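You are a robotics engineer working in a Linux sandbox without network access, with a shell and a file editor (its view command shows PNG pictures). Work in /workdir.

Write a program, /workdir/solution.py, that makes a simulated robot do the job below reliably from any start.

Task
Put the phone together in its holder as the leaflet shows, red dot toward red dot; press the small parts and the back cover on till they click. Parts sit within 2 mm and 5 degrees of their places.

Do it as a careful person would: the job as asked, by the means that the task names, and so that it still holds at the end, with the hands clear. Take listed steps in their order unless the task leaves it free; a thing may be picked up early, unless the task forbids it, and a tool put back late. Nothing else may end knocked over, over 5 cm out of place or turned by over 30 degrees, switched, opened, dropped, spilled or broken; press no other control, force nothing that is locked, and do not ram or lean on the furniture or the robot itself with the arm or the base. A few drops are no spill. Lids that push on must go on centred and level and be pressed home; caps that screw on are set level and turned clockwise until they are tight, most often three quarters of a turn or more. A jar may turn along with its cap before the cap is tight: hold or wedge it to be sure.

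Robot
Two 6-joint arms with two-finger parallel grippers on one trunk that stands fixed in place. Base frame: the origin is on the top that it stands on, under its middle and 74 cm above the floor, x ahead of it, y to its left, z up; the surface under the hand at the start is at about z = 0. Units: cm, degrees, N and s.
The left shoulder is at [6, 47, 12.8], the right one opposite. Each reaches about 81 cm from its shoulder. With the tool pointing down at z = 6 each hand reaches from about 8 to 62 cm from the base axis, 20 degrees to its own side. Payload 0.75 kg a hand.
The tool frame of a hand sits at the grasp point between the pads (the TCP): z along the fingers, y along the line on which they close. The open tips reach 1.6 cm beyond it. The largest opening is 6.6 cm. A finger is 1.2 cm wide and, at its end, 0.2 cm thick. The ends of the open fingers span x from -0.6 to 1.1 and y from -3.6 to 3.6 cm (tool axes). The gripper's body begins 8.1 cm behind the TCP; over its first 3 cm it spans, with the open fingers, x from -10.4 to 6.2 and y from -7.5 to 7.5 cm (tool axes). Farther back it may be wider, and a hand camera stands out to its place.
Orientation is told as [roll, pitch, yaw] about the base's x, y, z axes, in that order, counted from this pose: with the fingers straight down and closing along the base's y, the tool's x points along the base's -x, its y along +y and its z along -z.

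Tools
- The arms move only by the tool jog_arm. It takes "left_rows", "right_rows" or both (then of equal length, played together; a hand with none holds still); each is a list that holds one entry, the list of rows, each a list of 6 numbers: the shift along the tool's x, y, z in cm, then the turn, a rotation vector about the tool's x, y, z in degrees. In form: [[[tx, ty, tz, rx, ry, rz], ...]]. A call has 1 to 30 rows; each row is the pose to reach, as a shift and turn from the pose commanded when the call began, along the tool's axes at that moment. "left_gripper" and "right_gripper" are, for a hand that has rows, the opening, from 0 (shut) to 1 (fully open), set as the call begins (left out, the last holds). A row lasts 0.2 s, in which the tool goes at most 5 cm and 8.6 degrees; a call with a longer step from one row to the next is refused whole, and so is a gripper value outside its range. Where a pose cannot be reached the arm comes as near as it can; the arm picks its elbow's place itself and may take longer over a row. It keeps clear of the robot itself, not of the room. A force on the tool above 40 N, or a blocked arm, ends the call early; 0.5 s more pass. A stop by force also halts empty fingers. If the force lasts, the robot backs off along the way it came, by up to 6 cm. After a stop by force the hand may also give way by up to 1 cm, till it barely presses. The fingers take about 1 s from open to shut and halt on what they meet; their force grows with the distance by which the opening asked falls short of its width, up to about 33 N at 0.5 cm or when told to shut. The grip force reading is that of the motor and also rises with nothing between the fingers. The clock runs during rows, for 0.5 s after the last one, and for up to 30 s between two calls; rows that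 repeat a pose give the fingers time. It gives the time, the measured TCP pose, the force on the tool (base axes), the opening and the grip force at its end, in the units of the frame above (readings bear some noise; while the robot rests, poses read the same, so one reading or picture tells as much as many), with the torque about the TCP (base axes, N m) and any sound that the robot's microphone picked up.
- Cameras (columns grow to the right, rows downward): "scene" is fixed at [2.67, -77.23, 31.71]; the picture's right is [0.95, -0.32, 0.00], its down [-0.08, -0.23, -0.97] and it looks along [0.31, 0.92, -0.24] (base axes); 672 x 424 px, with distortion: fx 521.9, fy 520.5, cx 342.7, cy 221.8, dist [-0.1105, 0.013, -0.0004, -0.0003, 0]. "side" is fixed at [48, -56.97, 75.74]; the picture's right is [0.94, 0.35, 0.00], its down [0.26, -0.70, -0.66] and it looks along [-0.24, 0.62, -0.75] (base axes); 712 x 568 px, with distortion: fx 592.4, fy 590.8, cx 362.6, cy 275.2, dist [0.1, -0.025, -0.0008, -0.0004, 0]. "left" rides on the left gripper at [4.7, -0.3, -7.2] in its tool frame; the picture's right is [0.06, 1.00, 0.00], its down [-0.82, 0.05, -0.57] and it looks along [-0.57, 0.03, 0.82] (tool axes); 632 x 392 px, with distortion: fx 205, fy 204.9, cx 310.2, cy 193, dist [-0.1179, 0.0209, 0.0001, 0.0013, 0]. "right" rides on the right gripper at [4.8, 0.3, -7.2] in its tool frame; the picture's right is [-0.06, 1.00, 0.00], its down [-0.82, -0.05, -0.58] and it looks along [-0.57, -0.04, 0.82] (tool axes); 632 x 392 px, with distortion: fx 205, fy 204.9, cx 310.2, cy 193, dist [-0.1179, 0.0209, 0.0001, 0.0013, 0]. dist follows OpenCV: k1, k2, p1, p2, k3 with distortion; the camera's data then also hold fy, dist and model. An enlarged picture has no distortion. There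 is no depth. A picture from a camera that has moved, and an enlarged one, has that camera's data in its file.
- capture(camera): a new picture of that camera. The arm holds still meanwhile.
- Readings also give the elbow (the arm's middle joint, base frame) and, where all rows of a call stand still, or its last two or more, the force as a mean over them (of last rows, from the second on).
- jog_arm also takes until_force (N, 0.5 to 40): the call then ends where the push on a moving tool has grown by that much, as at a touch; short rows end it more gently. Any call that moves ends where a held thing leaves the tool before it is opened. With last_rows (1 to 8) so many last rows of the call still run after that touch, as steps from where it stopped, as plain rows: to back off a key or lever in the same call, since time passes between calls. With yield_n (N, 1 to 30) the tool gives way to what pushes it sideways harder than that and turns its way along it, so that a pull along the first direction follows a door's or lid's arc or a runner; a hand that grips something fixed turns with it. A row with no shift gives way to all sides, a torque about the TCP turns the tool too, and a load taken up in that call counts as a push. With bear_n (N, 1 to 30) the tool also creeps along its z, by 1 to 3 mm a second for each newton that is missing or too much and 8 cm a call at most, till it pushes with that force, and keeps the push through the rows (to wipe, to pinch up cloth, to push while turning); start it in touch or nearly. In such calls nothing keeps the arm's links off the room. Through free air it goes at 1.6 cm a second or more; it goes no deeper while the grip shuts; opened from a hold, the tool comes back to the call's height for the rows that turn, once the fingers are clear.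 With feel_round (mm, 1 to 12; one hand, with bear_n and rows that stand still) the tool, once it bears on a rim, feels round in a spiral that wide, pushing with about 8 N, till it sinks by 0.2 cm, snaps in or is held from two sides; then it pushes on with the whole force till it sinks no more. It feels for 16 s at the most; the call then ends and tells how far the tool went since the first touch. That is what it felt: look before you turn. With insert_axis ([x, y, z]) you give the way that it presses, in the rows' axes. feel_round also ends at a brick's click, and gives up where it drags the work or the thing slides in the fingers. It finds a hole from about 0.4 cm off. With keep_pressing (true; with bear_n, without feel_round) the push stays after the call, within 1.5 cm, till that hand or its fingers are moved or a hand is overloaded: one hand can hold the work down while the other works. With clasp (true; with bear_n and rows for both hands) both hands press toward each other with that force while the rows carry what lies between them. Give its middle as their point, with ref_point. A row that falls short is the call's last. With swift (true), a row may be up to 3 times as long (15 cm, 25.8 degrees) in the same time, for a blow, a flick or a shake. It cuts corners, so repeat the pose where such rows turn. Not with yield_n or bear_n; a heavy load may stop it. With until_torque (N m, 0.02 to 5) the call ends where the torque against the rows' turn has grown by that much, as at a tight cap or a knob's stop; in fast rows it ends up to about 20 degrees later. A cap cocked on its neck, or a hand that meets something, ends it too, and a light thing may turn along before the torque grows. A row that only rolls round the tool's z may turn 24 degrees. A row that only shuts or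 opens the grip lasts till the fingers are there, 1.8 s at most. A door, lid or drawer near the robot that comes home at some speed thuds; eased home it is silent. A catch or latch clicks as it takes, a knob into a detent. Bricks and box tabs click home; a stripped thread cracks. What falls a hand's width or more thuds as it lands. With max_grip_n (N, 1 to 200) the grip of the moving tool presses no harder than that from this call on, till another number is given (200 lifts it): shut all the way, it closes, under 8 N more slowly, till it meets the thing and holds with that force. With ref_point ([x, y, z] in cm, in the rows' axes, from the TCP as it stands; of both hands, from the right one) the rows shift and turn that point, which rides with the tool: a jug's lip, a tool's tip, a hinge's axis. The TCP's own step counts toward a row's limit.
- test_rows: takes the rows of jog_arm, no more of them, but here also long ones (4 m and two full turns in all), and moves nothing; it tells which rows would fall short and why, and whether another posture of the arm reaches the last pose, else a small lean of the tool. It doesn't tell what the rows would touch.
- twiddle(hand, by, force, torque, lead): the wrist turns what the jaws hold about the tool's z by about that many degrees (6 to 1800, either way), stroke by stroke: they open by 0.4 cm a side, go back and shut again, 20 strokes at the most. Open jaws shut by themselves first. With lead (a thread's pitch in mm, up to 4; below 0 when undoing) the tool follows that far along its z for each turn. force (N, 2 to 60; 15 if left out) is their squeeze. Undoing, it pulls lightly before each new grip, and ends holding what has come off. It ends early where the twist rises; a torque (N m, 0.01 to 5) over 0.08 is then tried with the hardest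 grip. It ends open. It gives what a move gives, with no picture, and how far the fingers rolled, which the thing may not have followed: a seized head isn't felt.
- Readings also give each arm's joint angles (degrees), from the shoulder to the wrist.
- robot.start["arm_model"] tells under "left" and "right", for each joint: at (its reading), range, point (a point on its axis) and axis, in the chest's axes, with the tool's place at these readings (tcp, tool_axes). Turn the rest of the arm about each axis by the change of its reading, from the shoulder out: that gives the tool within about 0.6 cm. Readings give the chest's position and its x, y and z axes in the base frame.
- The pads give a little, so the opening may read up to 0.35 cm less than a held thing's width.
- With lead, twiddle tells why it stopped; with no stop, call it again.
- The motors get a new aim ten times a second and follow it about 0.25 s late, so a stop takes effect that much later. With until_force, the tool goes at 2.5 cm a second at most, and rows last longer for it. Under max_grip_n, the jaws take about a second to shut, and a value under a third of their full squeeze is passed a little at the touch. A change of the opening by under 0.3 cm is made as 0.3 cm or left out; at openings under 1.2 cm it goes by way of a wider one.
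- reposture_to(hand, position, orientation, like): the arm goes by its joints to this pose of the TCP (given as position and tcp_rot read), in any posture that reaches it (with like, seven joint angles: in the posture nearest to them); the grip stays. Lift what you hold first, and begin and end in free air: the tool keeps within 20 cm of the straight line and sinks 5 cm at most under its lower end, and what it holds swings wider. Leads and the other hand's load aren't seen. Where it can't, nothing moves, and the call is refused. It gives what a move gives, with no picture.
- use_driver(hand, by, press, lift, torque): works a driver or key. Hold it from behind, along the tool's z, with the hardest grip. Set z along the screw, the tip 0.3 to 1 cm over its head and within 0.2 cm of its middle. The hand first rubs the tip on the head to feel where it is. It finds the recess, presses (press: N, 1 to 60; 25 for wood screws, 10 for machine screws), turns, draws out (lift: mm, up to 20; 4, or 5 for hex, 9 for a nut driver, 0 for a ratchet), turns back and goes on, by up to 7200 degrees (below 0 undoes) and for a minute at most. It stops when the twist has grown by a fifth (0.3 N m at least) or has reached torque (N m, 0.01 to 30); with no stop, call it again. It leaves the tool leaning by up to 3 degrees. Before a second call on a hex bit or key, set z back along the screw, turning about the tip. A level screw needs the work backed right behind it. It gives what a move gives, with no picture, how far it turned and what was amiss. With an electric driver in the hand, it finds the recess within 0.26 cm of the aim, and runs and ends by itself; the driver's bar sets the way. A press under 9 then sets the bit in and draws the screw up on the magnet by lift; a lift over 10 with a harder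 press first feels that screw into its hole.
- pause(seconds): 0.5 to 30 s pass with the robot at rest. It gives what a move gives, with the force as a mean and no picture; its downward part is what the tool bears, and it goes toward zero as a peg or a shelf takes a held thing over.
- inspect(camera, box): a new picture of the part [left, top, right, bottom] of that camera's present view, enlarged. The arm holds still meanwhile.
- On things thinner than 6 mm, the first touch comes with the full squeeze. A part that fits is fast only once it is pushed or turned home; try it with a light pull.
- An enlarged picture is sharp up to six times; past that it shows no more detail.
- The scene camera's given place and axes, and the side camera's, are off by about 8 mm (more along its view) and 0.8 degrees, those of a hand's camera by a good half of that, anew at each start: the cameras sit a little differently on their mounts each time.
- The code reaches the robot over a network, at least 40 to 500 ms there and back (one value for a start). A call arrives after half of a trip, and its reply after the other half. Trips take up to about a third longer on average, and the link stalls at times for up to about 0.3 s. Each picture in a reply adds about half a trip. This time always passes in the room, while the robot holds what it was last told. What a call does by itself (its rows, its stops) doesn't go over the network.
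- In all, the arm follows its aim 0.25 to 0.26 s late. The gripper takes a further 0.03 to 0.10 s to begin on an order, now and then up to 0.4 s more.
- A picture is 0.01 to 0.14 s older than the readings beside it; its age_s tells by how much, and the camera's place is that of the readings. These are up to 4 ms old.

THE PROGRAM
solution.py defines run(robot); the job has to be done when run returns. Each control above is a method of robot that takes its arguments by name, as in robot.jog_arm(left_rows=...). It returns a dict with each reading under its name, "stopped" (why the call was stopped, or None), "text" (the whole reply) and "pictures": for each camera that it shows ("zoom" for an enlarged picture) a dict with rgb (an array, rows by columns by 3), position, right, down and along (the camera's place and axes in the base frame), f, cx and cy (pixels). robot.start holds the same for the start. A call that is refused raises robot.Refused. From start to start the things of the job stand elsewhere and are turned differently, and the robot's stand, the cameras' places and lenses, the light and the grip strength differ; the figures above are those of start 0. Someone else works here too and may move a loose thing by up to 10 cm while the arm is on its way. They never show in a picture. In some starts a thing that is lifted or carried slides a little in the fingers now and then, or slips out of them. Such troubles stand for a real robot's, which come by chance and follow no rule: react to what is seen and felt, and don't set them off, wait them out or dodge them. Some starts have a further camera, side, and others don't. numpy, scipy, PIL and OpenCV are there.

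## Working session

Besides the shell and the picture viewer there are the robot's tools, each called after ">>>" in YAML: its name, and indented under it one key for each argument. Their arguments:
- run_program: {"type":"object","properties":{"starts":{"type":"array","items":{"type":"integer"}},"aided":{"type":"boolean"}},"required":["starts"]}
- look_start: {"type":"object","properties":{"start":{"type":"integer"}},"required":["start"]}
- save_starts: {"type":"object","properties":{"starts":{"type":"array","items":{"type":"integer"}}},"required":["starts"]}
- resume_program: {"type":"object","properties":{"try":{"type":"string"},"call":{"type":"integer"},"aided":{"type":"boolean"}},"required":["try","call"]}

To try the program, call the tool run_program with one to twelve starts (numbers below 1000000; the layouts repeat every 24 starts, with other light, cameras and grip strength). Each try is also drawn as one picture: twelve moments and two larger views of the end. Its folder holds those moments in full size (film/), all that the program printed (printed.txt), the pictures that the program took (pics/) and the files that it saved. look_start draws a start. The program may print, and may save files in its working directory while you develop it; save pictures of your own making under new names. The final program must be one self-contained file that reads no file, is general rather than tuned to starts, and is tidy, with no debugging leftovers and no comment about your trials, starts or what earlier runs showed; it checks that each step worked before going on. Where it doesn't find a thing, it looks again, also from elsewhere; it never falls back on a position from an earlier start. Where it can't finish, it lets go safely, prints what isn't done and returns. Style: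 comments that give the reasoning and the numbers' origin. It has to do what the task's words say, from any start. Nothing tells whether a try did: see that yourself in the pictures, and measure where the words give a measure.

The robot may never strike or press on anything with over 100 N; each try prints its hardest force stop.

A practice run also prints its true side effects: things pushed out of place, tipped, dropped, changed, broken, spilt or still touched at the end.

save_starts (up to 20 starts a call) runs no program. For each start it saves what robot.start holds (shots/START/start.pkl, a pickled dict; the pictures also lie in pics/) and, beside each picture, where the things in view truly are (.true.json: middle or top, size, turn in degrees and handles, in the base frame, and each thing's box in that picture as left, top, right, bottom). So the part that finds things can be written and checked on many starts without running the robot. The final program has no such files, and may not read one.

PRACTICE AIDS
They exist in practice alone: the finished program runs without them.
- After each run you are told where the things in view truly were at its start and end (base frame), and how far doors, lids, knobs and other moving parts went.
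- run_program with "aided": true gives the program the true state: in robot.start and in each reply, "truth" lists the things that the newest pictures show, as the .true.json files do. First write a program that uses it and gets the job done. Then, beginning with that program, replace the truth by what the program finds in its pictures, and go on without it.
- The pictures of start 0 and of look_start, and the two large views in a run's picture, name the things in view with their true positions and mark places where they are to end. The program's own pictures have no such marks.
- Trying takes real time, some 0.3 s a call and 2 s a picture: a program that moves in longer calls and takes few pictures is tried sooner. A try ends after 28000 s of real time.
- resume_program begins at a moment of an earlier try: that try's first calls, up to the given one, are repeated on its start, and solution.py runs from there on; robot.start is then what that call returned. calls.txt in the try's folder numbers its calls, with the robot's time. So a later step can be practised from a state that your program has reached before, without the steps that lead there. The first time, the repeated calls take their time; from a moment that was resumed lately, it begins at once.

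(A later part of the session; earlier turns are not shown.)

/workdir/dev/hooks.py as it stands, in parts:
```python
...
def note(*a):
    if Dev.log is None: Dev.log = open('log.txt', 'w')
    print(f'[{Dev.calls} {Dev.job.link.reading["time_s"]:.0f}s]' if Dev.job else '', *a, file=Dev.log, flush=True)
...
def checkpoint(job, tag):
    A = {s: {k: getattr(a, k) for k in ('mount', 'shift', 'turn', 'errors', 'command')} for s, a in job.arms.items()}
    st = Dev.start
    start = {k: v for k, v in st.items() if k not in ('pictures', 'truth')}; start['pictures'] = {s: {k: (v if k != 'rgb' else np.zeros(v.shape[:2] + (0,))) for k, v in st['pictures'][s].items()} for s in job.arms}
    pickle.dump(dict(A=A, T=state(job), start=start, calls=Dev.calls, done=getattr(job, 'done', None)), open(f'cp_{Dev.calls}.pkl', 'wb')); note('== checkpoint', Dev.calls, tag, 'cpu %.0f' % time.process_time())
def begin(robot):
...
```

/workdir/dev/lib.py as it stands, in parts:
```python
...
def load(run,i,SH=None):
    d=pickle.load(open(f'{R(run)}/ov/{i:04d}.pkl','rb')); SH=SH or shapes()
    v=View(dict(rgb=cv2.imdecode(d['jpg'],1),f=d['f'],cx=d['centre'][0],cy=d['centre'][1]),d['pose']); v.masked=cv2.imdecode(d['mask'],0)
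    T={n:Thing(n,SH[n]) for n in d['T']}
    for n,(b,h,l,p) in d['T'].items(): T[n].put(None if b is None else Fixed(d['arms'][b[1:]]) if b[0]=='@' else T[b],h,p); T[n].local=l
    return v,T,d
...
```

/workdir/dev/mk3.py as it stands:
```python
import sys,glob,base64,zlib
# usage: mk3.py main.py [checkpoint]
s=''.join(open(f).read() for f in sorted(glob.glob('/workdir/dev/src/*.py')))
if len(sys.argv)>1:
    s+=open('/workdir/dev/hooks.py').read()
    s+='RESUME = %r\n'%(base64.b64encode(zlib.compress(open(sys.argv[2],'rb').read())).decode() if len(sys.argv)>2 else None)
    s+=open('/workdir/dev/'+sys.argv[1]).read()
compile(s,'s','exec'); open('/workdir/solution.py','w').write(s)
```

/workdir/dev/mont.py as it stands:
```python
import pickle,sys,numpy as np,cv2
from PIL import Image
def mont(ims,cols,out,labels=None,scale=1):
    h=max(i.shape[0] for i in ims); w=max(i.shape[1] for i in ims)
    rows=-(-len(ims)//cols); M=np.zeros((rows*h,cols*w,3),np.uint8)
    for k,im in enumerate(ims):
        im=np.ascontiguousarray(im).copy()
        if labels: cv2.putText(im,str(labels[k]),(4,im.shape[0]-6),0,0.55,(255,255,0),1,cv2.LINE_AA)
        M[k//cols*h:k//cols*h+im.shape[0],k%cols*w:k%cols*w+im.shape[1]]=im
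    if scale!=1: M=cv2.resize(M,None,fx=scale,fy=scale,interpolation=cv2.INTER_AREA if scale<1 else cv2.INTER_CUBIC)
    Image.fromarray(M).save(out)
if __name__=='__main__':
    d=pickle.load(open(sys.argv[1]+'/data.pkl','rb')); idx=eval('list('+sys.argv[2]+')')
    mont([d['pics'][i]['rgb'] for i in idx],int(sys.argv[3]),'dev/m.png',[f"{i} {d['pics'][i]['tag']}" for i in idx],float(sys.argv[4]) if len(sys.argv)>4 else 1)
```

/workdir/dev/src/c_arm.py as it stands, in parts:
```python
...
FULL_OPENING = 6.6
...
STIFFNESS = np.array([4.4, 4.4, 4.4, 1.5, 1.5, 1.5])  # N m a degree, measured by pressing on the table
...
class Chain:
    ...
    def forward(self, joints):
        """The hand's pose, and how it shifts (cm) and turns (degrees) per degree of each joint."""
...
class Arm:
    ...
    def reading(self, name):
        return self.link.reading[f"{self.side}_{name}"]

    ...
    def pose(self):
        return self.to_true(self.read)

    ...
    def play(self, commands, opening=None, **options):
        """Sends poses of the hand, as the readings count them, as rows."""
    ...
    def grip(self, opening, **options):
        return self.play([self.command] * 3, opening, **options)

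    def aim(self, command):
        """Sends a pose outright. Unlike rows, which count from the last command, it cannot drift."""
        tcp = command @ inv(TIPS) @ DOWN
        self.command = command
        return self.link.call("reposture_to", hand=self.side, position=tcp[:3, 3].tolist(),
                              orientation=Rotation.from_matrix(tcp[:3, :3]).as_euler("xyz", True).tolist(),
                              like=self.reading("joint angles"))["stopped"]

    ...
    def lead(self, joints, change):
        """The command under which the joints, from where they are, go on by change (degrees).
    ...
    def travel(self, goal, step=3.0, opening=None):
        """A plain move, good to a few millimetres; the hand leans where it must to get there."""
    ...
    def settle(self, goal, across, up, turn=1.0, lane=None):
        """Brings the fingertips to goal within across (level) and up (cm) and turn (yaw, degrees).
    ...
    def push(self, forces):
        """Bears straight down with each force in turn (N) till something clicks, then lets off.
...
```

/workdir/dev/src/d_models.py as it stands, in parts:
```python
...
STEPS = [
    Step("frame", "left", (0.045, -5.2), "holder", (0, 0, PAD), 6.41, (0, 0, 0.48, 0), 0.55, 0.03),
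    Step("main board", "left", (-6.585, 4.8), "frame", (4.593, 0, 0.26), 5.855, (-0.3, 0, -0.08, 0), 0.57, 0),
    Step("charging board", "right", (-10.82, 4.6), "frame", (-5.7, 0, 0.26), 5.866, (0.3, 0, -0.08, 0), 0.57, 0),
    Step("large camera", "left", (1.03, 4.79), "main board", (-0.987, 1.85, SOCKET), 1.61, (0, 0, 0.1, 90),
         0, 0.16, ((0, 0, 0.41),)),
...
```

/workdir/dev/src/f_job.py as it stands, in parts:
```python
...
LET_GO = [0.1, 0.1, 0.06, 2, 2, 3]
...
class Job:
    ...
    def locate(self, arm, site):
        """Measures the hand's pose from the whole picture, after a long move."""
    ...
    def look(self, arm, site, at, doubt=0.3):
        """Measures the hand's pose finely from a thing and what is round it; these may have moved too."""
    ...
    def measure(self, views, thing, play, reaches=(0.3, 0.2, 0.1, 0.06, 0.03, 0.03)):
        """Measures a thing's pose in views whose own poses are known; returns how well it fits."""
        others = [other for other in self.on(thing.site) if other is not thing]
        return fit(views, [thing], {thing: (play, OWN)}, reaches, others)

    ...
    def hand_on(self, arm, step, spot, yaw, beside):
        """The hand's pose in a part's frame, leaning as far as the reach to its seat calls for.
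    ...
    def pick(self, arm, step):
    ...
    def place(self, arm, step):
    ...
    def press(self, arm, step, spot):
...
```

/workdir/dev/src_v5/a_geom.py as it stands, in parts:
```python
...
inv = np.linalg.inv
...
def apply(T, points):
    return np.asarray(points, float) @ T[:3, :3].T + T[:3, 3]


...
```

View /workdir/dev/m.png

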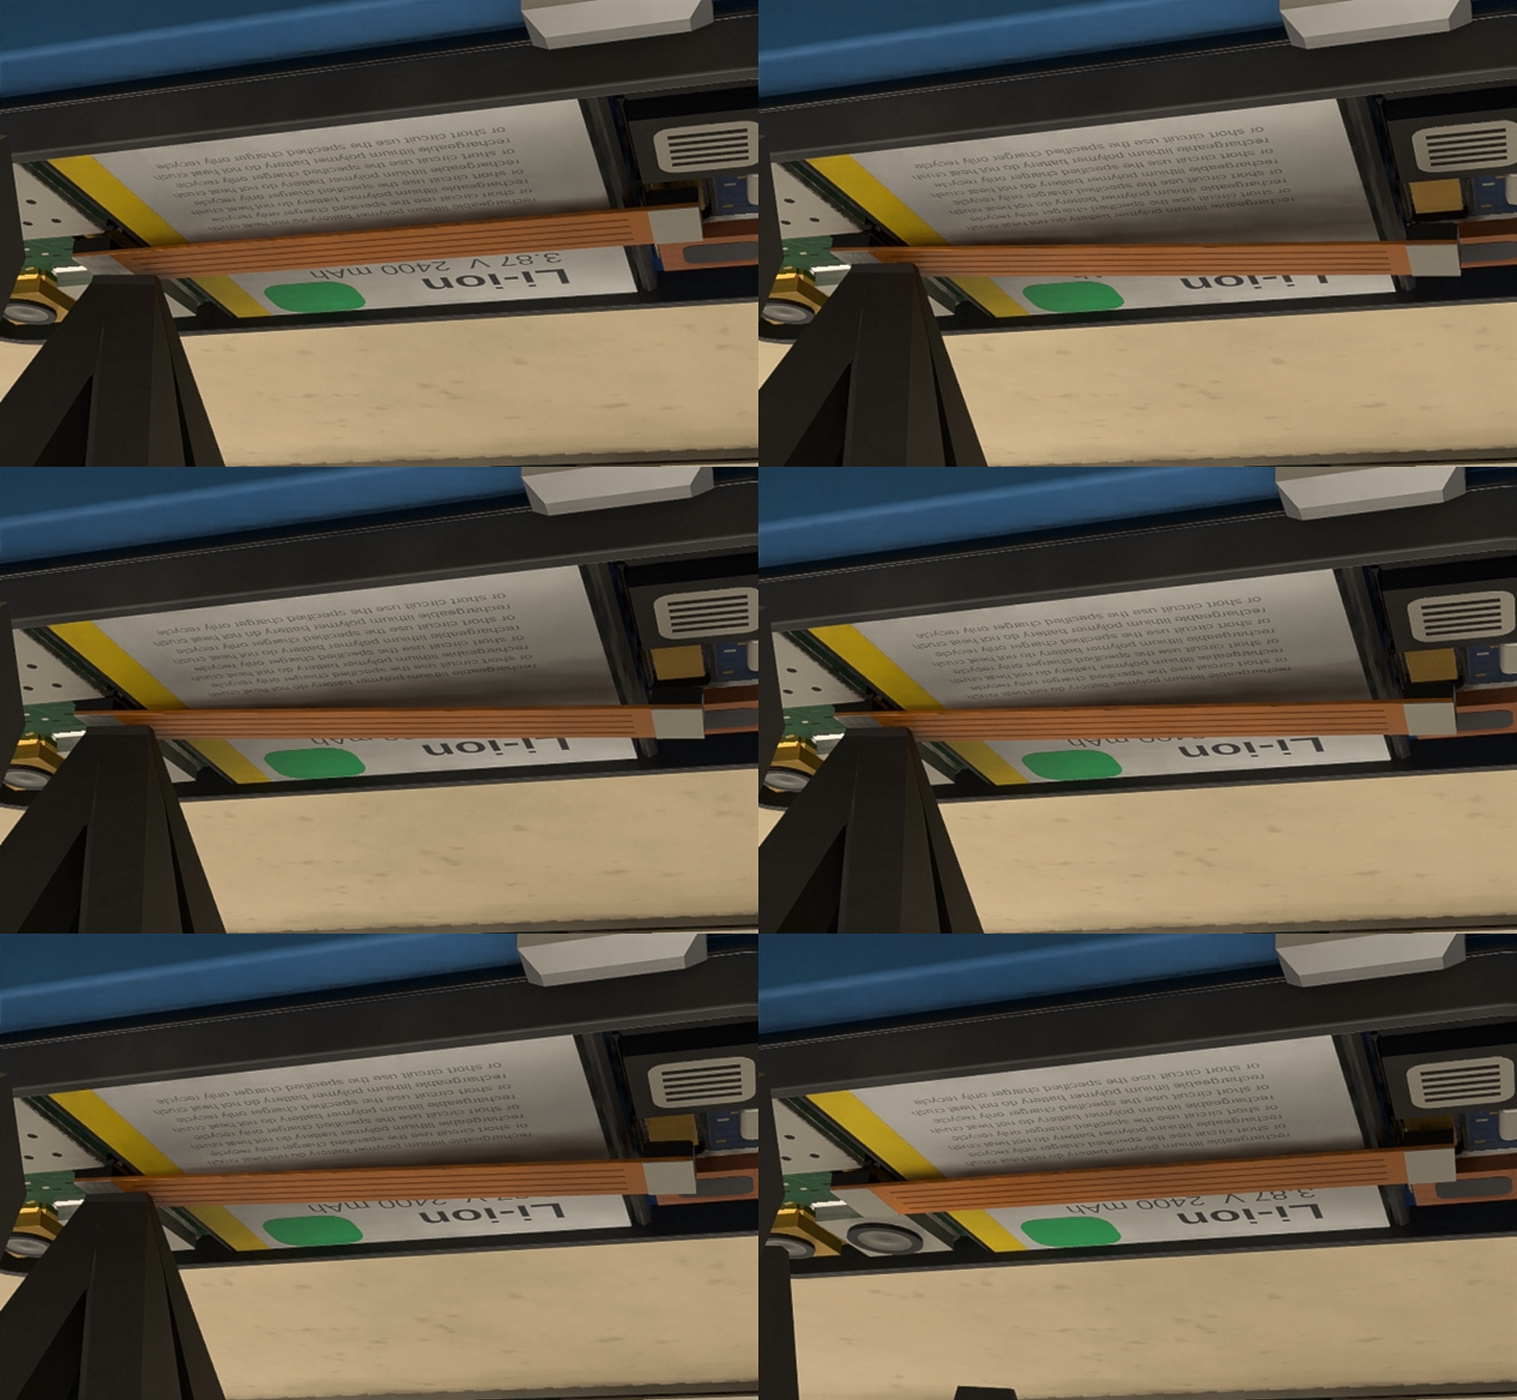

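```bash
cd /workdir/dev; cat > t7.py <<'E'
from lib import *
from mont import mont
ims=[]
for ids in ((9,11,13,15,17,19),(37,39,41,43,45,47)):
  for box in ((30,165,170,260),(500,140,632,235)):
    for i in ids:
        v,T,d=load('068',i); im=(255*(v.rgb/255)**.6).astype('u1')[box[1]:box[3],box[0]:box[2]]
        im=cv2.resize(im,(308,209),interpolation=cv2.INTER_CUBIC)
        for y in range(0,209,26): cv2.line(im,(0,y),(308,y),(255,255,255),1) if 0 else cv2.line(im,(0,y),(12,y),(255,0,0),1)
        cv2.putText(im,str(i),(14,14),0,.5,(255,255,0)); ims.append(im)
mont(ims,6,'m.png',None,1)
E
python3 t7.py
```

```text
(no output)
```

View /workdir/dev/m.png

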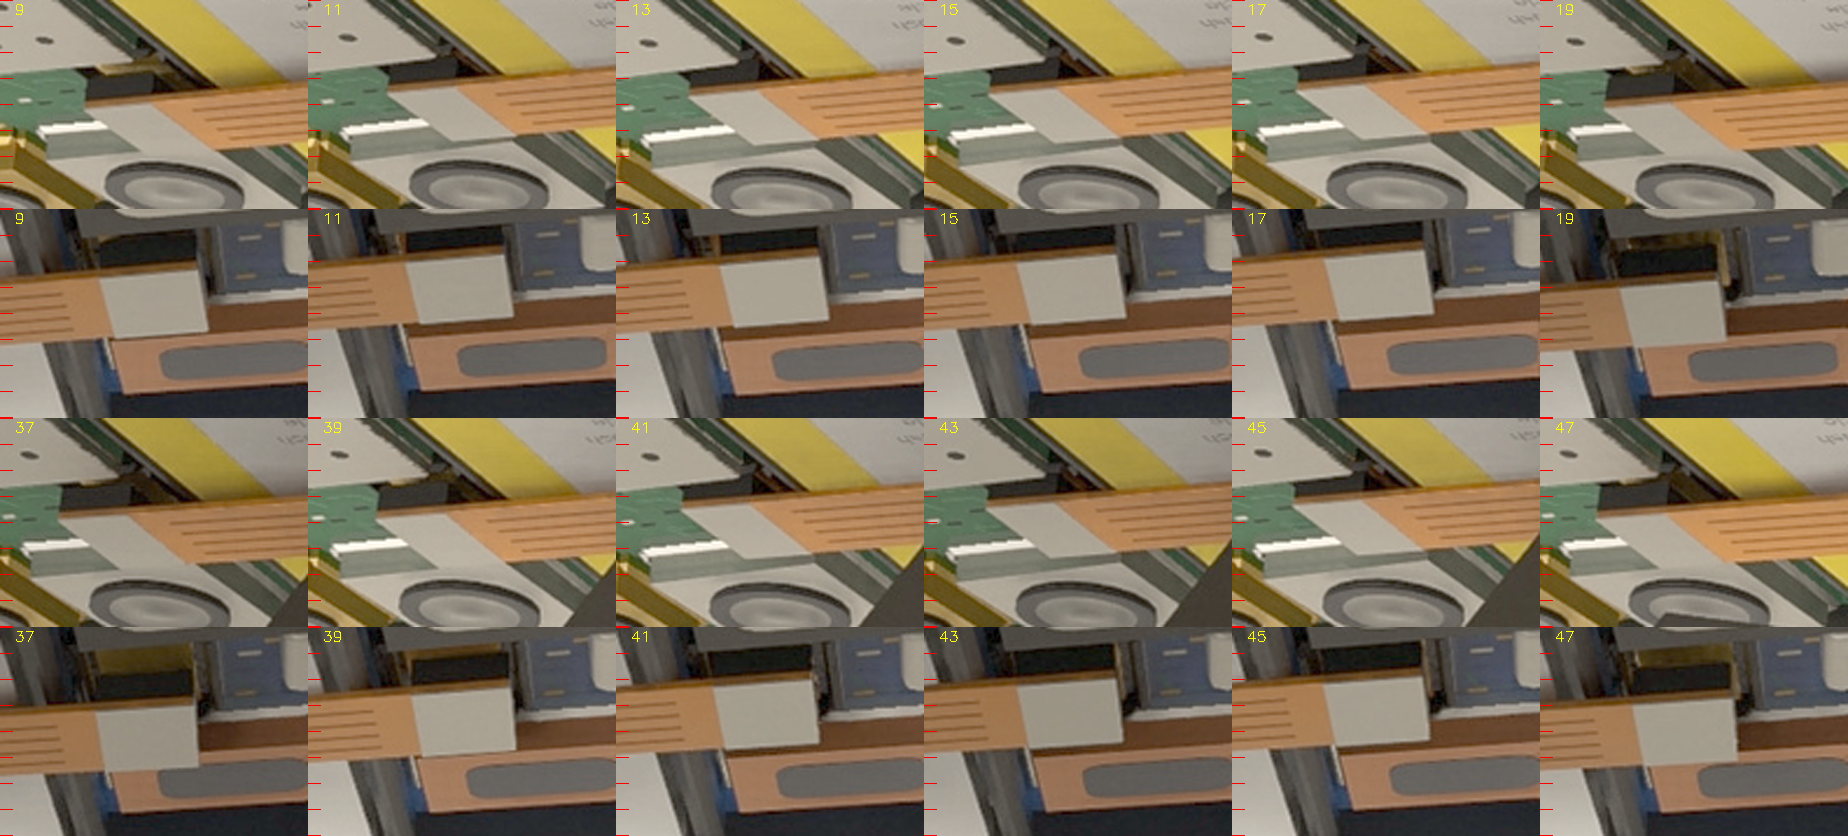

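```bash
cd /workdir/dev; ls ../runs/068_start0 ../runs/054_start0; cat > r2.py <<'E'
def run(robot):
    job=begin(robot); h=job.holder; part=job.things['connector strip']; step=STEPS[9]
    a,b=job.arms['right'],job.arms['left']
    note('picked',job.pick(a,step)); checkpoint(job,'in hand')
    note('placed',job.place(a,step)); checkpoint(job,'laid')
    note('pressed',job.press(a,step,(0,0,0.025))); checkpoint(job,'end')
E
python3 mk3.py r2.py ../runs/054_start0/cp_803.pkl
```

```text
../runs/054_start0:
calls.txt
cp_513.pkl
cp_541.pkl
cp_604.pkl
cp_619.pkl
cp_655.pkl
cp_693.pkl
cp_712.pkl
cp_750.pkl
cp_784.pkl
cp_803.pkl
cp_823.pkl
film
film.png
log.txt
ov
pics
printed.txt
solution.py

../runs/068_start0:
calls.txt
film
film.png
log.txt
ov
pics
printed.txt
solution.py
```

>>> resume_program:
  try: "054_start0"
  call: 803

```text
start 0: the program ran to its end; ended at 1514 s after 112 calls; force stops 0; side effects: none; picture: runs/069_start0/film.png
truly, at the start (base frame, cm): phone frame middle [28.1, 29.3, 1.8], turned -79.0 degrees; main board middle [36.6, 37.7, 1.5], turned -79.0 degrees; charging board middle [33.8, -10.2, 1.6], turned -84.0 degrees; phone battery middle [25.6, -30.5, 1.6], turned -84.0 degrees; large camera middle [38.1, 30.3, 1.6], turned -79.0 degrees; small camera middle [39.1, 24.8, 1.6], turned -79.0 degrees; loudspeaker middle [32.0, -15.8, 1.6], turned -84.0 degrees; vibration motor middle [36.8, -15.3, 1.6], turned -84.0 degrees; board shield middle [37.8, -25.9, 1.4], turned -84.0 degrees; connector strip middle [33.0, -26.3, 1.3], turned -84.0 degrees; back cover middle [24.2, -16.8, 1.5], turned -84.0 degrees; blue parts board middle [30.3, -21.4, 0.7], turned -84.0 degrees; blue parts board middle [33.2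, 30.4, 0.7], turned -79.0 degrees; leaflet middle [62.0, 4.0, 13.3], turned -87.0 degrees
truly, at the end (base frame, cm): phone frame middle [28.9, 8.5, 2.4], turned -90.0 degrees; main board middle [28.9, 3.8, 2.4], turned -89.0 degrees; charging board middle [28.8, 14.1, 2.4], turned -90.0 degrees; phone battery middle [25.5, -30.5, 1.6], turned -84.0 degrees; large camera middle [30.7, 4.9, 2.6], turned -88.0 degrees; small camera middle [30.7, 3.0, 2.6], turned -90.0 degrees; loudspeaker middle [27.4, 14.0, 2.5], turned -90.0 degrees; vibration motor middle [30.4, 14.0, 2.5], turned -90.0 degrees; board shield middle [27.3, 4.2, 2.5], turned -90.0 degrees; connector strip middle [29.1, 9.5, 2.7], turned -91.0 degrees; back cover middle [24.1, -16.8, 1.5], turned -85.0 degrees; blue parts board middle [33.2, 30.4, 0.7], turned -79.0 degrees; blue parts board middle [30.2, -21.4, 0.7], turned -85.0 degrees; leaflet middle [62.0, 4.0, 13.3], turned -87.0 degrees
```

```bash
cd /workdir/dev; grep -v -E "trace|\['heard', 'pictures'\]" ../runs/069_start0/log.txt | cut -c1-300 | tail -32; ls ../runs/069_start0/ov | tail -1
```

```text
[852 1417s]   measure connector strip in hand 8 share 0.99 off [ 0.02 -0.    0.    0.09 -0.14 -0.02] local [-0.39 -0.01 -0.29]
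[852 1417s]   look right holder 9 share 0.94 shift [ 0.    0.32 -0.17] turn [-0.72 -0.98  2.9 ] z 4.11 | fram 0.99 [2 0 1] | main 0.75 [ 4 -2  0] | char 0.00 [0 0 0]
[855 1420s]   settle True 2 calls [0.1  0.15] {} z 3.32 miss [ 0.02 -0.09  0.08] [-0.2  0.1  0.2] F [-1.7, -5.4, -0.4]
[857 1422s]   measure connector strip in hand 10 share 0.99 off [ 0.01 -0.    0.    0.1  -0.11 -0.04] local [-0.39 -0.01 -0.29]
[857 1422s]   look right holder 11 share 0.92 shift [-0.01  0.32 -0.13] turn [-0.76 -1.06  2.98] z 3.42 | fram 0.98 [1 0 0] | main 0.78 [ 4 -2  0] | char 0.00 [ 0 -1  0]
[869 1447s]   settle True 12 calls [0.06 0.06] {'lane': 0.1} z 2.94 miss [ 0.02 -0.05 -0.05] [ 0.   0.2 -0.1] F [0.3, 0.9, -0.2]
[870 1447s]   measure connector strip in hand 12 share 1.00 off [ 0.01 -0.    0.    0.1  -0.12 -0.06] local [-0.39 -0.02 -0.29]
[870 1447s]   look right holder 13 share 0.92 shift [-0.03  0.32 -0.14] turn [-0.75 -1.07  2.98] z 2.88 | fram 0.97 [1 0 1] | main 0.83 [ 4 -2  0] | char 0.00 [ 1 -1 -1]
[873 1455s]   settle True 3 calls [0.03 0.04 0.26] {'lane': 0.03} z 2.82 miss [-0.   -0.    0.02] [0.1 0.1 0.1] F [-1.4, -2.2, 0.1]
[874 1455s]   measure connector strip in hand 14 share 0.99 off [ 0.01  0.    0.    0.1  -0.11 -0.09] local [-0.39 -0.02 -0.29]
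[874 1455s]   look right holder 15 share 0.92 shift [-0.03  0.31 -0.15] turn [-0.75 -1.09  3.  ] z 2.83 | fram 0.98 [1 0 0] | main 0.88 [ 4 -2  0] | char 0.00 [ 0 -2  0]
[874 1455s]   settle True 0 calls [0.03 0.04 0.26] {'lane': 0.03} z 2.82 miss [-0.01 -0.01  0.01] [0.  0.1 0.2] F [-1.4, -2.2, 0.1]
[875 1455s]   measure connector strip in hand 16 share 0.98 off [ 0.01  0.    0.    0.09 -0.09 -0.1 ] local [-0.39 -0.02 -0.29]
[875 1455s]   look right holder 17 share 0.91 shift [-0.03  0.31 -0.16] turn [-0.76 -1.1   3.02] z 2.82 | fram 0.99 [1 0 1] | main 0.80 [ 4 -2  0] | char 0.00 [ 0 -2  0]
[875 1455s]   settle True 0 calls [0.03 0.06 0.26] {'lane': 0.03} z 2.82 miss [-0.01 -0.01  0.01] [0.  0.1 0.2] F [-1.4, -2.2, 0.1]
[876 1457s]   grip (1.46,) {} 1.48 0.0
[878 1458s]   look right holder 18 share 0.92 shift [-0.04  0.29 -0.13] turn [-0.75 -1.12  3.01] z 2.57 | fram 0.96 [1 0 1] | main 0.82 [ 4 -3  0] | char 0.43 [ 3 -2 -2] | conn 0.99 [0 0 2]
[880 1463s]   grip (6.6,) {} 6.61 0.1
[882 1464s]   look right holder 19 share 0.91 shift [-0.03  0.31 -0.14] turn [-0.71 -1.29  2.93] z 4.71 | fram 0.95 [ 1 -1  1] | main 0.89 [ 3 -2  1] | char 0.63 [ 4 -3  0] | conn 1.00 [ 0 -1  2]
[882 1464s]   measure connector strip in frame 20 share 1.00 off [-0.   -0.01  0.03  0.17  0.4   0.19] local [-1.1   0.29  0.77]
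[882 1464s] placed 1.0
[882 1464s] == checkpoint 882 laid cpu 2
[885 1467s]   look right holder 21 share 0.90 shift [-0.04  0.31 -0.13] turn [-0.69 -1.33  3.01] z 3.79 | fram 0.94 [ 1 -1  1] | main 0.84 [ 4 -2  1] | char 0.54 [ 5 -4  0] | conn 1.00 [ 0 -1  2]
[886 1472s]   grip (0,) {'max_grip_n': 15} 0.0 16.6
[889 1475s]   settle True 3 calls [0.1  0.15] {} z 3.42 miss [-0.07 -0.05 -0.09] [ 0.1  0.3 -0.1] F [-1.2, -2.7, -1.2]
[900 1496s]   settle True 11 calls [0.07 0.08] {'lane': 0.1} z 3.02 miss [-0.    0.02 -0.03] [-0.   0.1  0. ] F [1.1, 2.1, -0.5]
[911 1509s]      push False from [29.15 10.37  2.99] (2 1 -9|6) (-1 -4 -13|7) (-2 -4 -14|10) (-2 -4 -15|14) (-1 -3 -15|19) (-1 -4 -16|22) (-1 -3 -17|24) (-1 -4 -17|24) (-1 -4 -17|24) (-2 -4 -18|32) (0 -3 -10|3)
[913 1513s]   grip (6.6,) {} 6.61 0.1
[915 1514s]   look right holder 22 share 0.91 shift [-0.03  0.3  -0.12] turn [-0.68 -1.36  2.95] z 4.85 | fram 0.95 [ 1 -2  1] | main 0.76 [ 2 -2  4] | char 0.62 [ 4 -4  0] | conn 0.99 [ 4 -9 -6]
[915 1514s]   measure connector strip in frame 23 share 0.99 off [ 0.04 -0.09  0.02  0.32  0.47 -0.64] local [-1.06  0.21  0.76]
[915 1514s] pressed False
[915 1514s] == checkpoint 915 end cpu 2
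0023.pkl
```

```bash
cd /workdir/dev; cat > t7.py <<'E'
from lib import *
from mont import mont
ims=[]
for i in (4,5,13,19,20,25):
    v,T,d=load('066',i); im=(255*(v.rgb/255)**.55).astype('u1'); cv2.putText(im,str(i),(14,14),0,.5,(255,255,0)); ims.append(im)
mont(ims,2,'m.png',None,1.3)
E
python3 t7.py
```

```text
(no output)
```

View /workdir/dev/m.png

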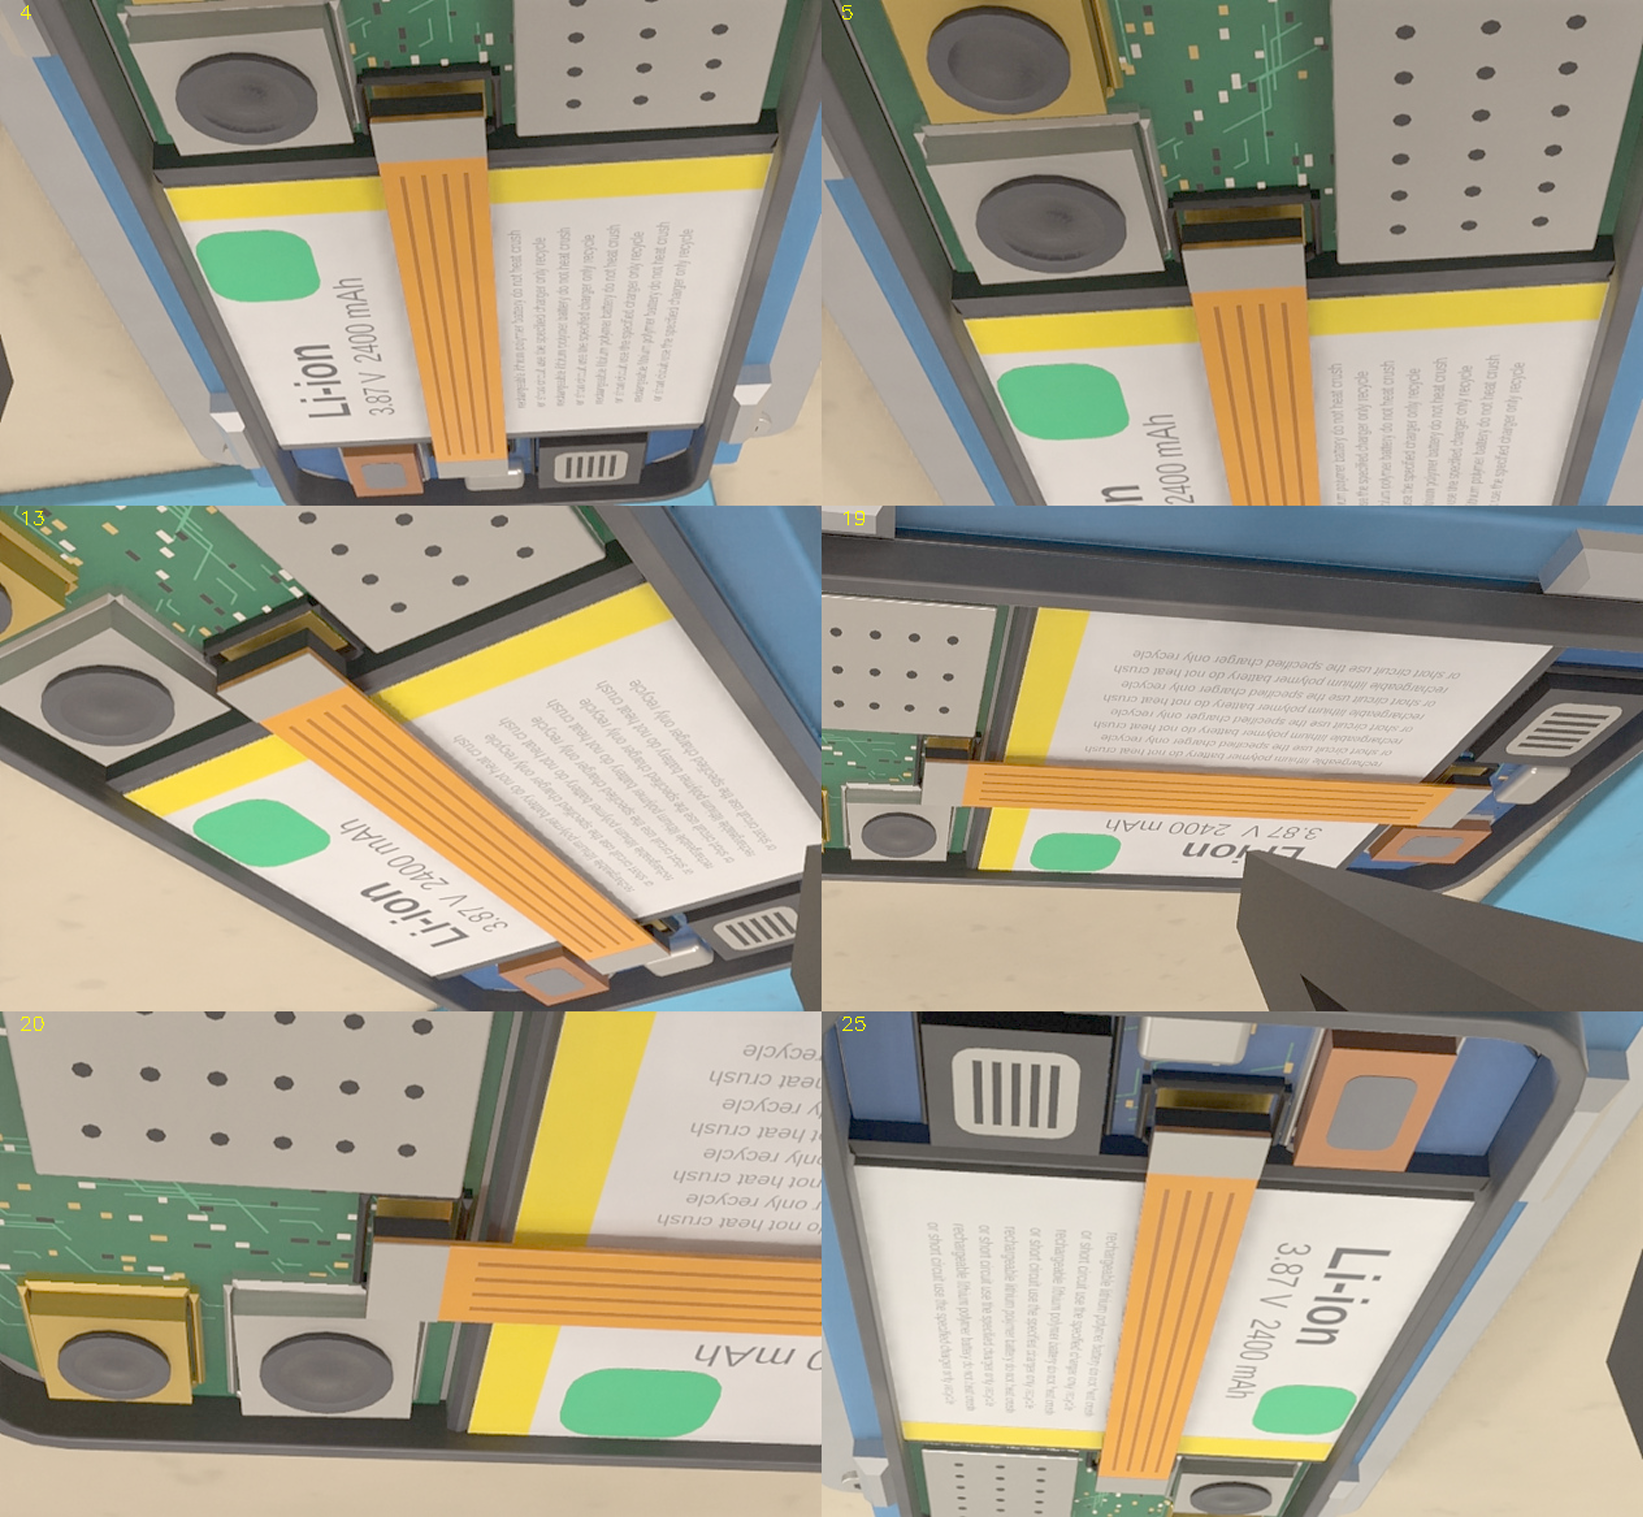

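View /workdir/runs/069_start0/film.png

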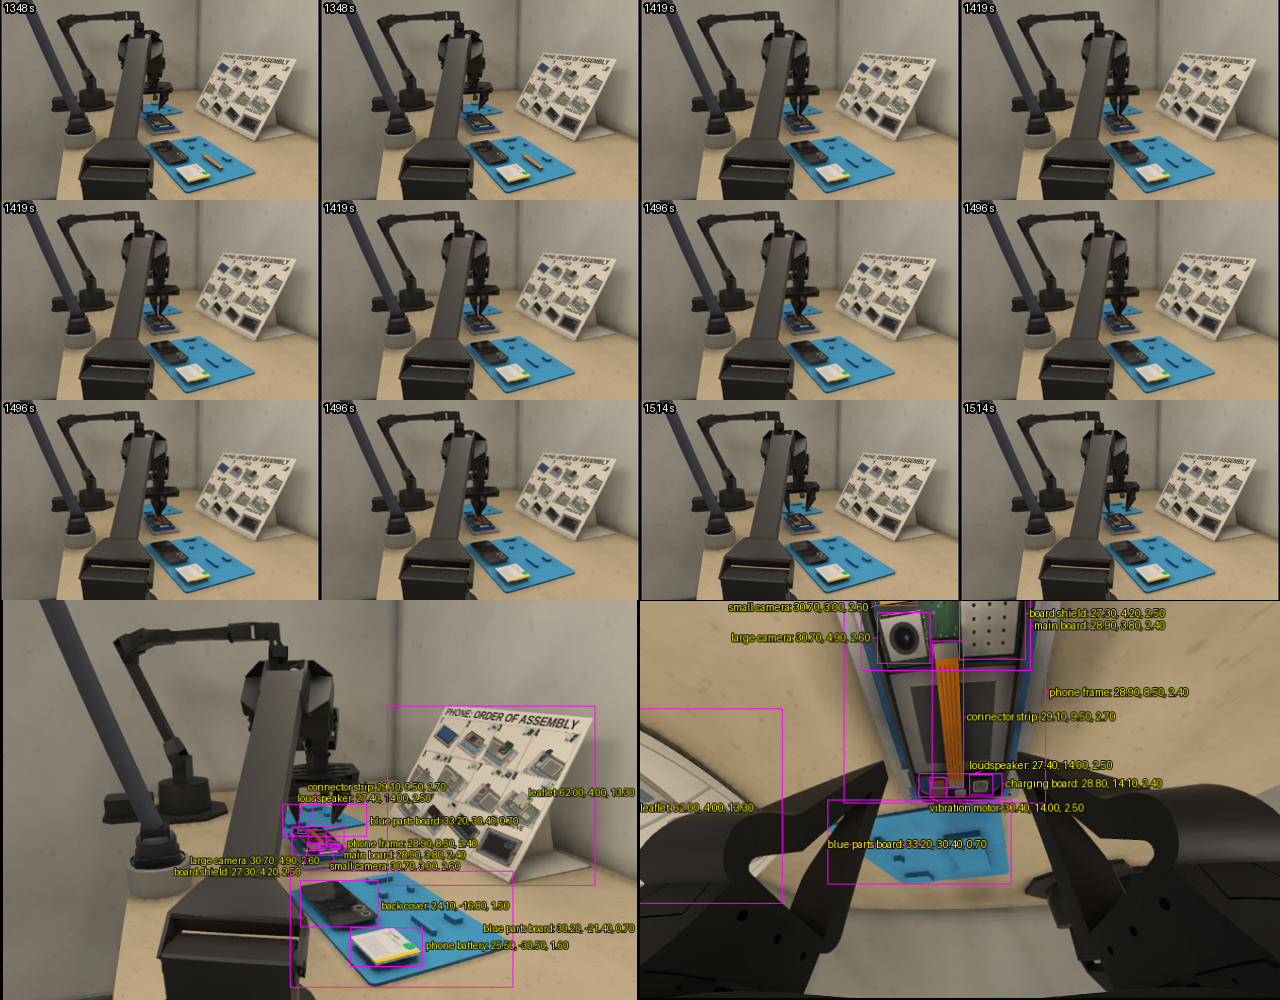

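```bash
cd /workdir/dev; ls ../shots/0 ../shots/0/pics; python3 -c "
import json,glob
for f in glob.glob('/workdir/shots/0/pics/*side*.true.json'): print(json.dumps(json.load(open(f)))[:3500])"
```

```text
../shots/0:
pics
start.pkl

../shots/0/pics:
000_left.json
000_left.png
000_left.true.json
000_right.json
000_right.png
000_right.true.json
000_scene.json
000_scene.png
000_scene.true.json
000_side.json
000_side.png
000_side.true.json
{"time_s": 0.0, "things": [{"name": "phone frame", "centre": [28.1, 29.3, 1.8], "size": [14.0, 6.4, 0.8], "yaw": -79.0, "tilt": 0, "foot_top_z": [1.4, 2.3], "box": [411, 168, 448, 220]}, {"name": "main board", "centre": [36.6, 37.7, 1.5], "size": [4.3, 5.9, 0.3], "yaw": -79.0, "tilt": 0, "foot_top_z": [1.4, 1.7], "box": [467, 171, 497, 187]}, {"name": "charging board", "centre": [33.8, -10.2, 1.6], "size": [2.1, 5.9, 0.4], "yaw": -84.0, "tilt": 0, "foot_top_z": [1.4, 1.8], "box": [369, 356, 410, 375]}, {"name": "phone battery", "centre": [25.6, -30.5, 1.6], "size": [6.5, 5.9, 0.4], "yaw": -84.0, "tilt": 0, "foot_top_z": [1.4, 1.8], "box": [248, 441, 309, 501]}, {"name": "large camera", "centre": [38.1, 30.3, 1.6], "size": [1.6, 1.6, 0.4], "yaw": -79.0, "tilt": 0, "foot_top_z": [1.4, 1.8], "box": [476, 199, 485, 207]}, {"name": "small camera", "centre": [39.1, 24.8, 1.6], "size": [1.3, 1.3, 0.4], "yaw": -79.0, "tilt": 0, "foot_top_z": [1.4, 1.8], "box": [475, 219, 483, 226]}, {"name": "loudspeaker", "centre": [32.0, -15.8, 1.6], "size": [1.6, 1.5, 0.4], "yaw": -84.0, "tilt": 0, "foot_top_z": [1.4, 1.8], "box": [359, 385, 372, 398]}, {"name": "vibration motor", "centre": [36.8, -15.3, 1.6], "size": [1.6, 1.0, 0.3], "yaw": -84.0, "tilt": 0, "foot_top_z": [1.4, 1.7], "box": [393, 393, 403, 405]}, {"name": "board shield", "centre": [37.8, -25.9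, 1.4], "size": [3.2, 2.2, 0.3], "yaw": -84.0, "tilt": 0, "foot_top_z": [1.3, 1.5], "box": [368, 456, 390, 485]}, {"name": "connector strip", "centre": [33.0, -26.3, 1.3], "size": [8.7, 1.0, 0.3], "yaw": -84.0, "tilt": 0, "foot_top_z": [1.2, 1.5], "box": [331, 430, 357, 495]}, {"name": "back cover", "centre": [24.2, -16.8, 1.5], "size": [14.0, 6.4, 0.3], "yaw": -84.0, "tilt": 0, "foot_top_z": [1.3, 1.6], "box": [277, 339, 346, 428]}, {"name": "blue parts board", "centre": [30.3, -21.4, 0.7], "size": [27.0, 20.0, 1.4], "yaw": -84.0, "tilt": 0, "foot_top_z": [0.0, 1.4], "box": [235, 335, 429, 546]}, {"name": "blue parts board", "centre": [33.2, 30.4, 0.7], "size": [21.0, 20.0, 1.4], "yaw": -79.0, "tilt": 0, "foot_top_z": [0.0, 1.4], "box": [407, 162, 508, 247]}, {"name": "leaflet", "centre": [62.0, 4.0, 13.3], "size": [42.0, 19.3, 26.5], "yaw": -87.0, "tilt": 0, "foot_top_z": [0.0, 26.5], "box": [511, 133, 730, 508]}]}
```

```bash
cd /workdir/dev; cat > t7.py <<'E'
from lib import *
from mont import mont
ims=[]
for i in (8,12,16,18,36,44):
    v,T,d=load('068',i); im=(255*(v.rgb/255)**.55).astype('u1'); cv2.putText(im,str(i),(14,14),0,.5,(255,255,0)); ims.append(im)
mont(ims,2,'m.png',None,1.3)
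E
python3 t7.py
```

```text
(no output)
```

View /workdir/dev/m.png

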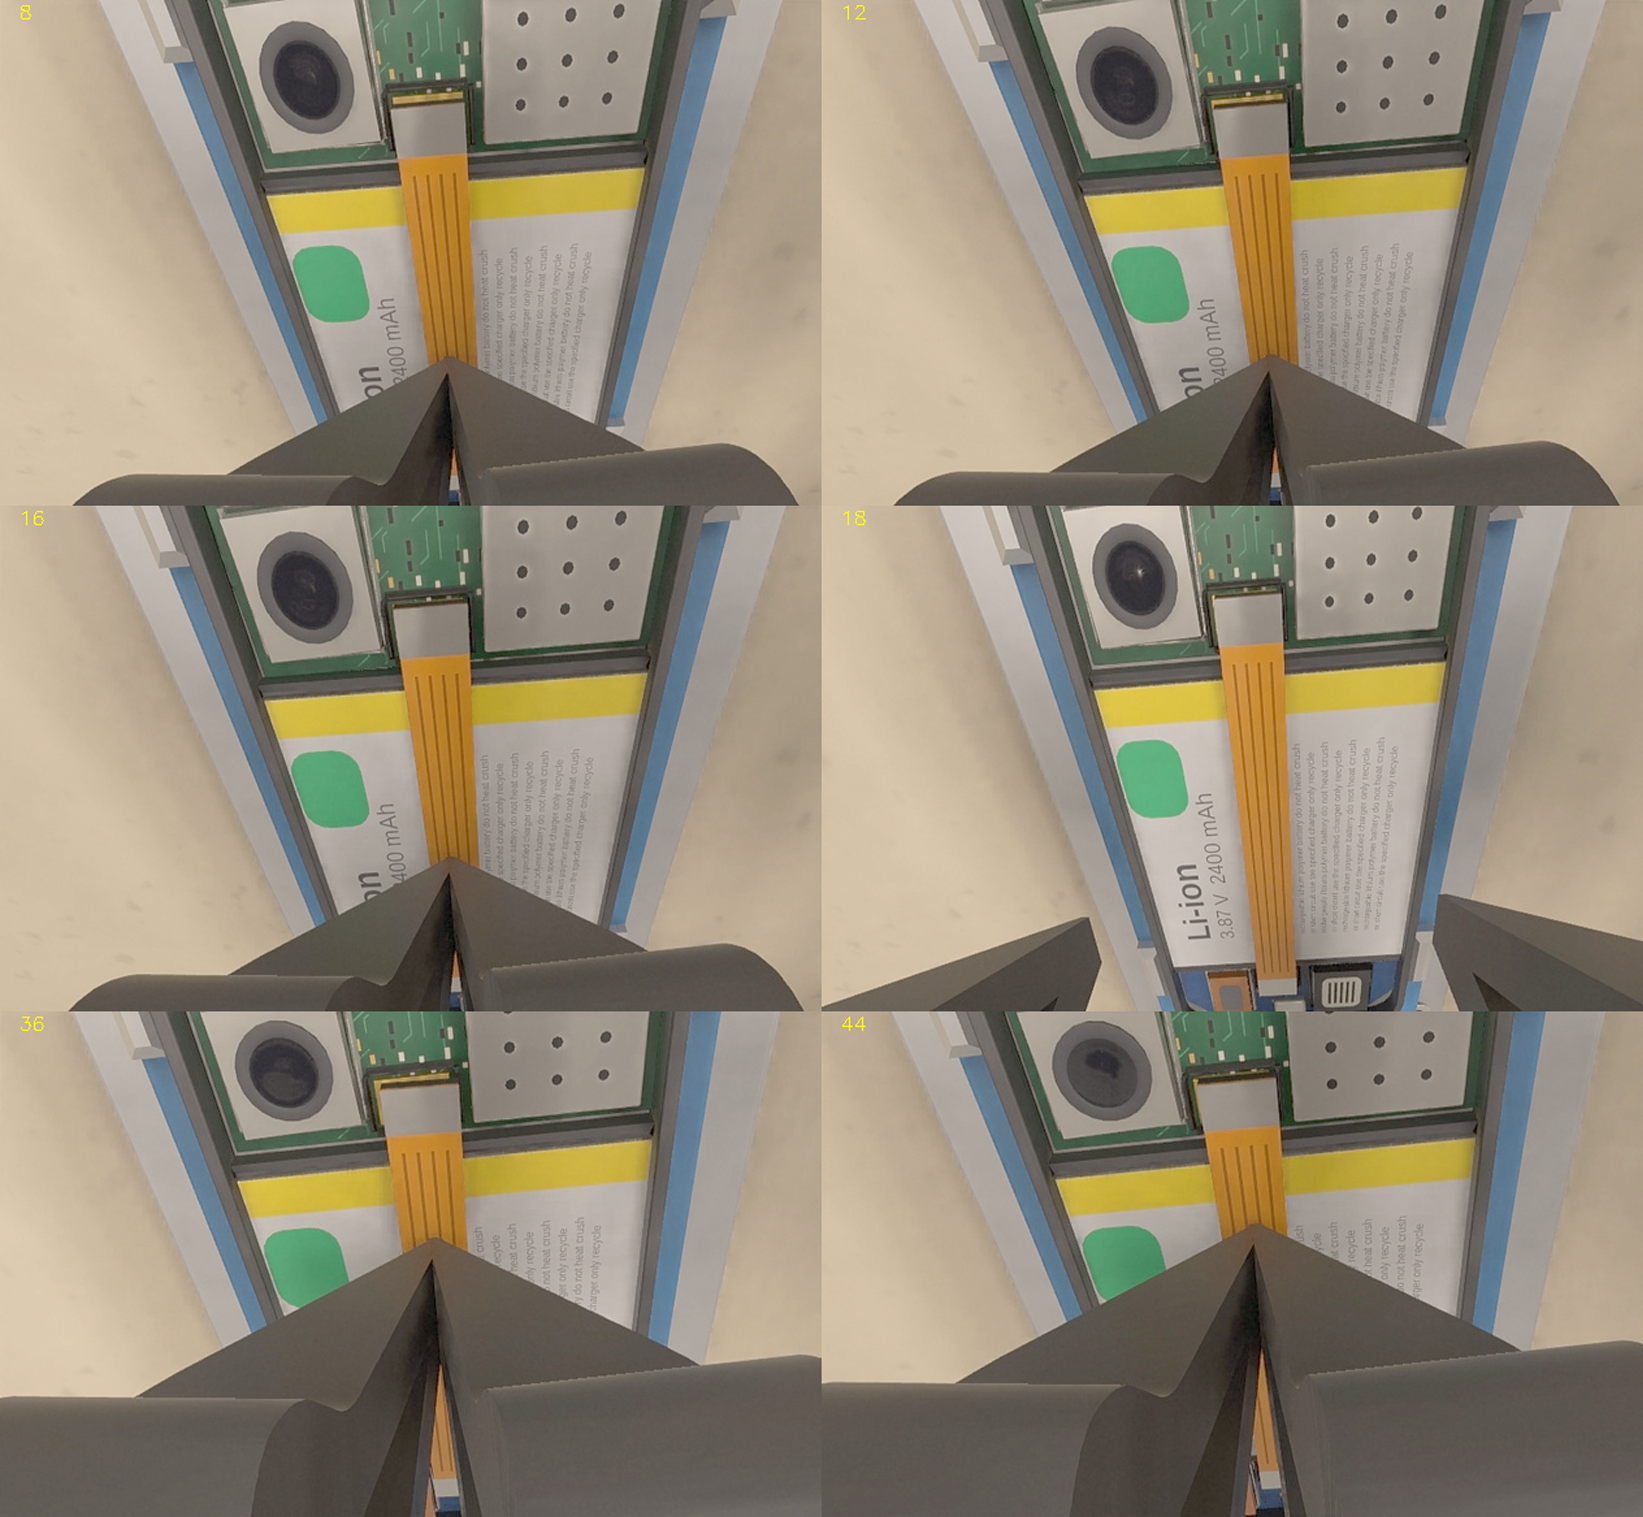

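```bash
cd /workdir/dev; cat > r2.py <<'E'
def run(robot):
    job=begin(robot); h=job.holder; part=job.things['connector strip']; step=STEPS[9]; F=job.things['frame'].pose
    a,b=job.arms['right'],job.arms['left']
    for x,run_up in ((3.3,0),(3.3,0.01),(3.3,1.2),(0,1.2),(3.3,2.5),(-4.4,1.2)):
        hand=job.hand_on(a,step,(x,0,0.025),0,0)
        a.travel(pose(z=3)@part.pose@hand,2); a.aim(a.command); job.locate(a,h); a.travel(pose(z=1.2)@part.pose@hand,1); job.look(a,h,part)
        goal=part.pose@hand; a.grip(0,max_grip_n=15); a.settle(pose(z=0.5)@goal,0.1,0.15); a.settle(pose(z=0.15)@goal,0.07,0.08,lane=0.1)
        if not run_up: a.push(np.arange(4,34,3))
        else:
            joints=a.joints; share=-np.degrees(a.chain.forward(joints)[1][2])/100/STIFFNESS
            down=a.chain.forward(a.lead(joints,22*share))[0]
            if run_up>0.1: a.travel(pose(z=run_up)@goal,1)
            st=a.play([down]*3)
            low=apply(inv(F)@a.pose,[[.6,0,0],[-.6,0,0]]); note('  fast',x,run_up,low[low[:,2].argmin()].round(3),a.reading('contact_force'),st)
            a.play([a.chain.forward(a.lead(joints,s*22*share))[0] for s in (.6,.3,0)])
        a.travel(pose(z=2)@goal,0.7); a.grip(FULL_OPENING); job.measure([job.look(a,h,part)],part,LET_GO)
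        if job.link.clicks: break
    checkpoint(job,'end')
E
python3 mk3.py r2.py ../runs/063_start0/cp_1034.pkl
```

```text
(no output)
```

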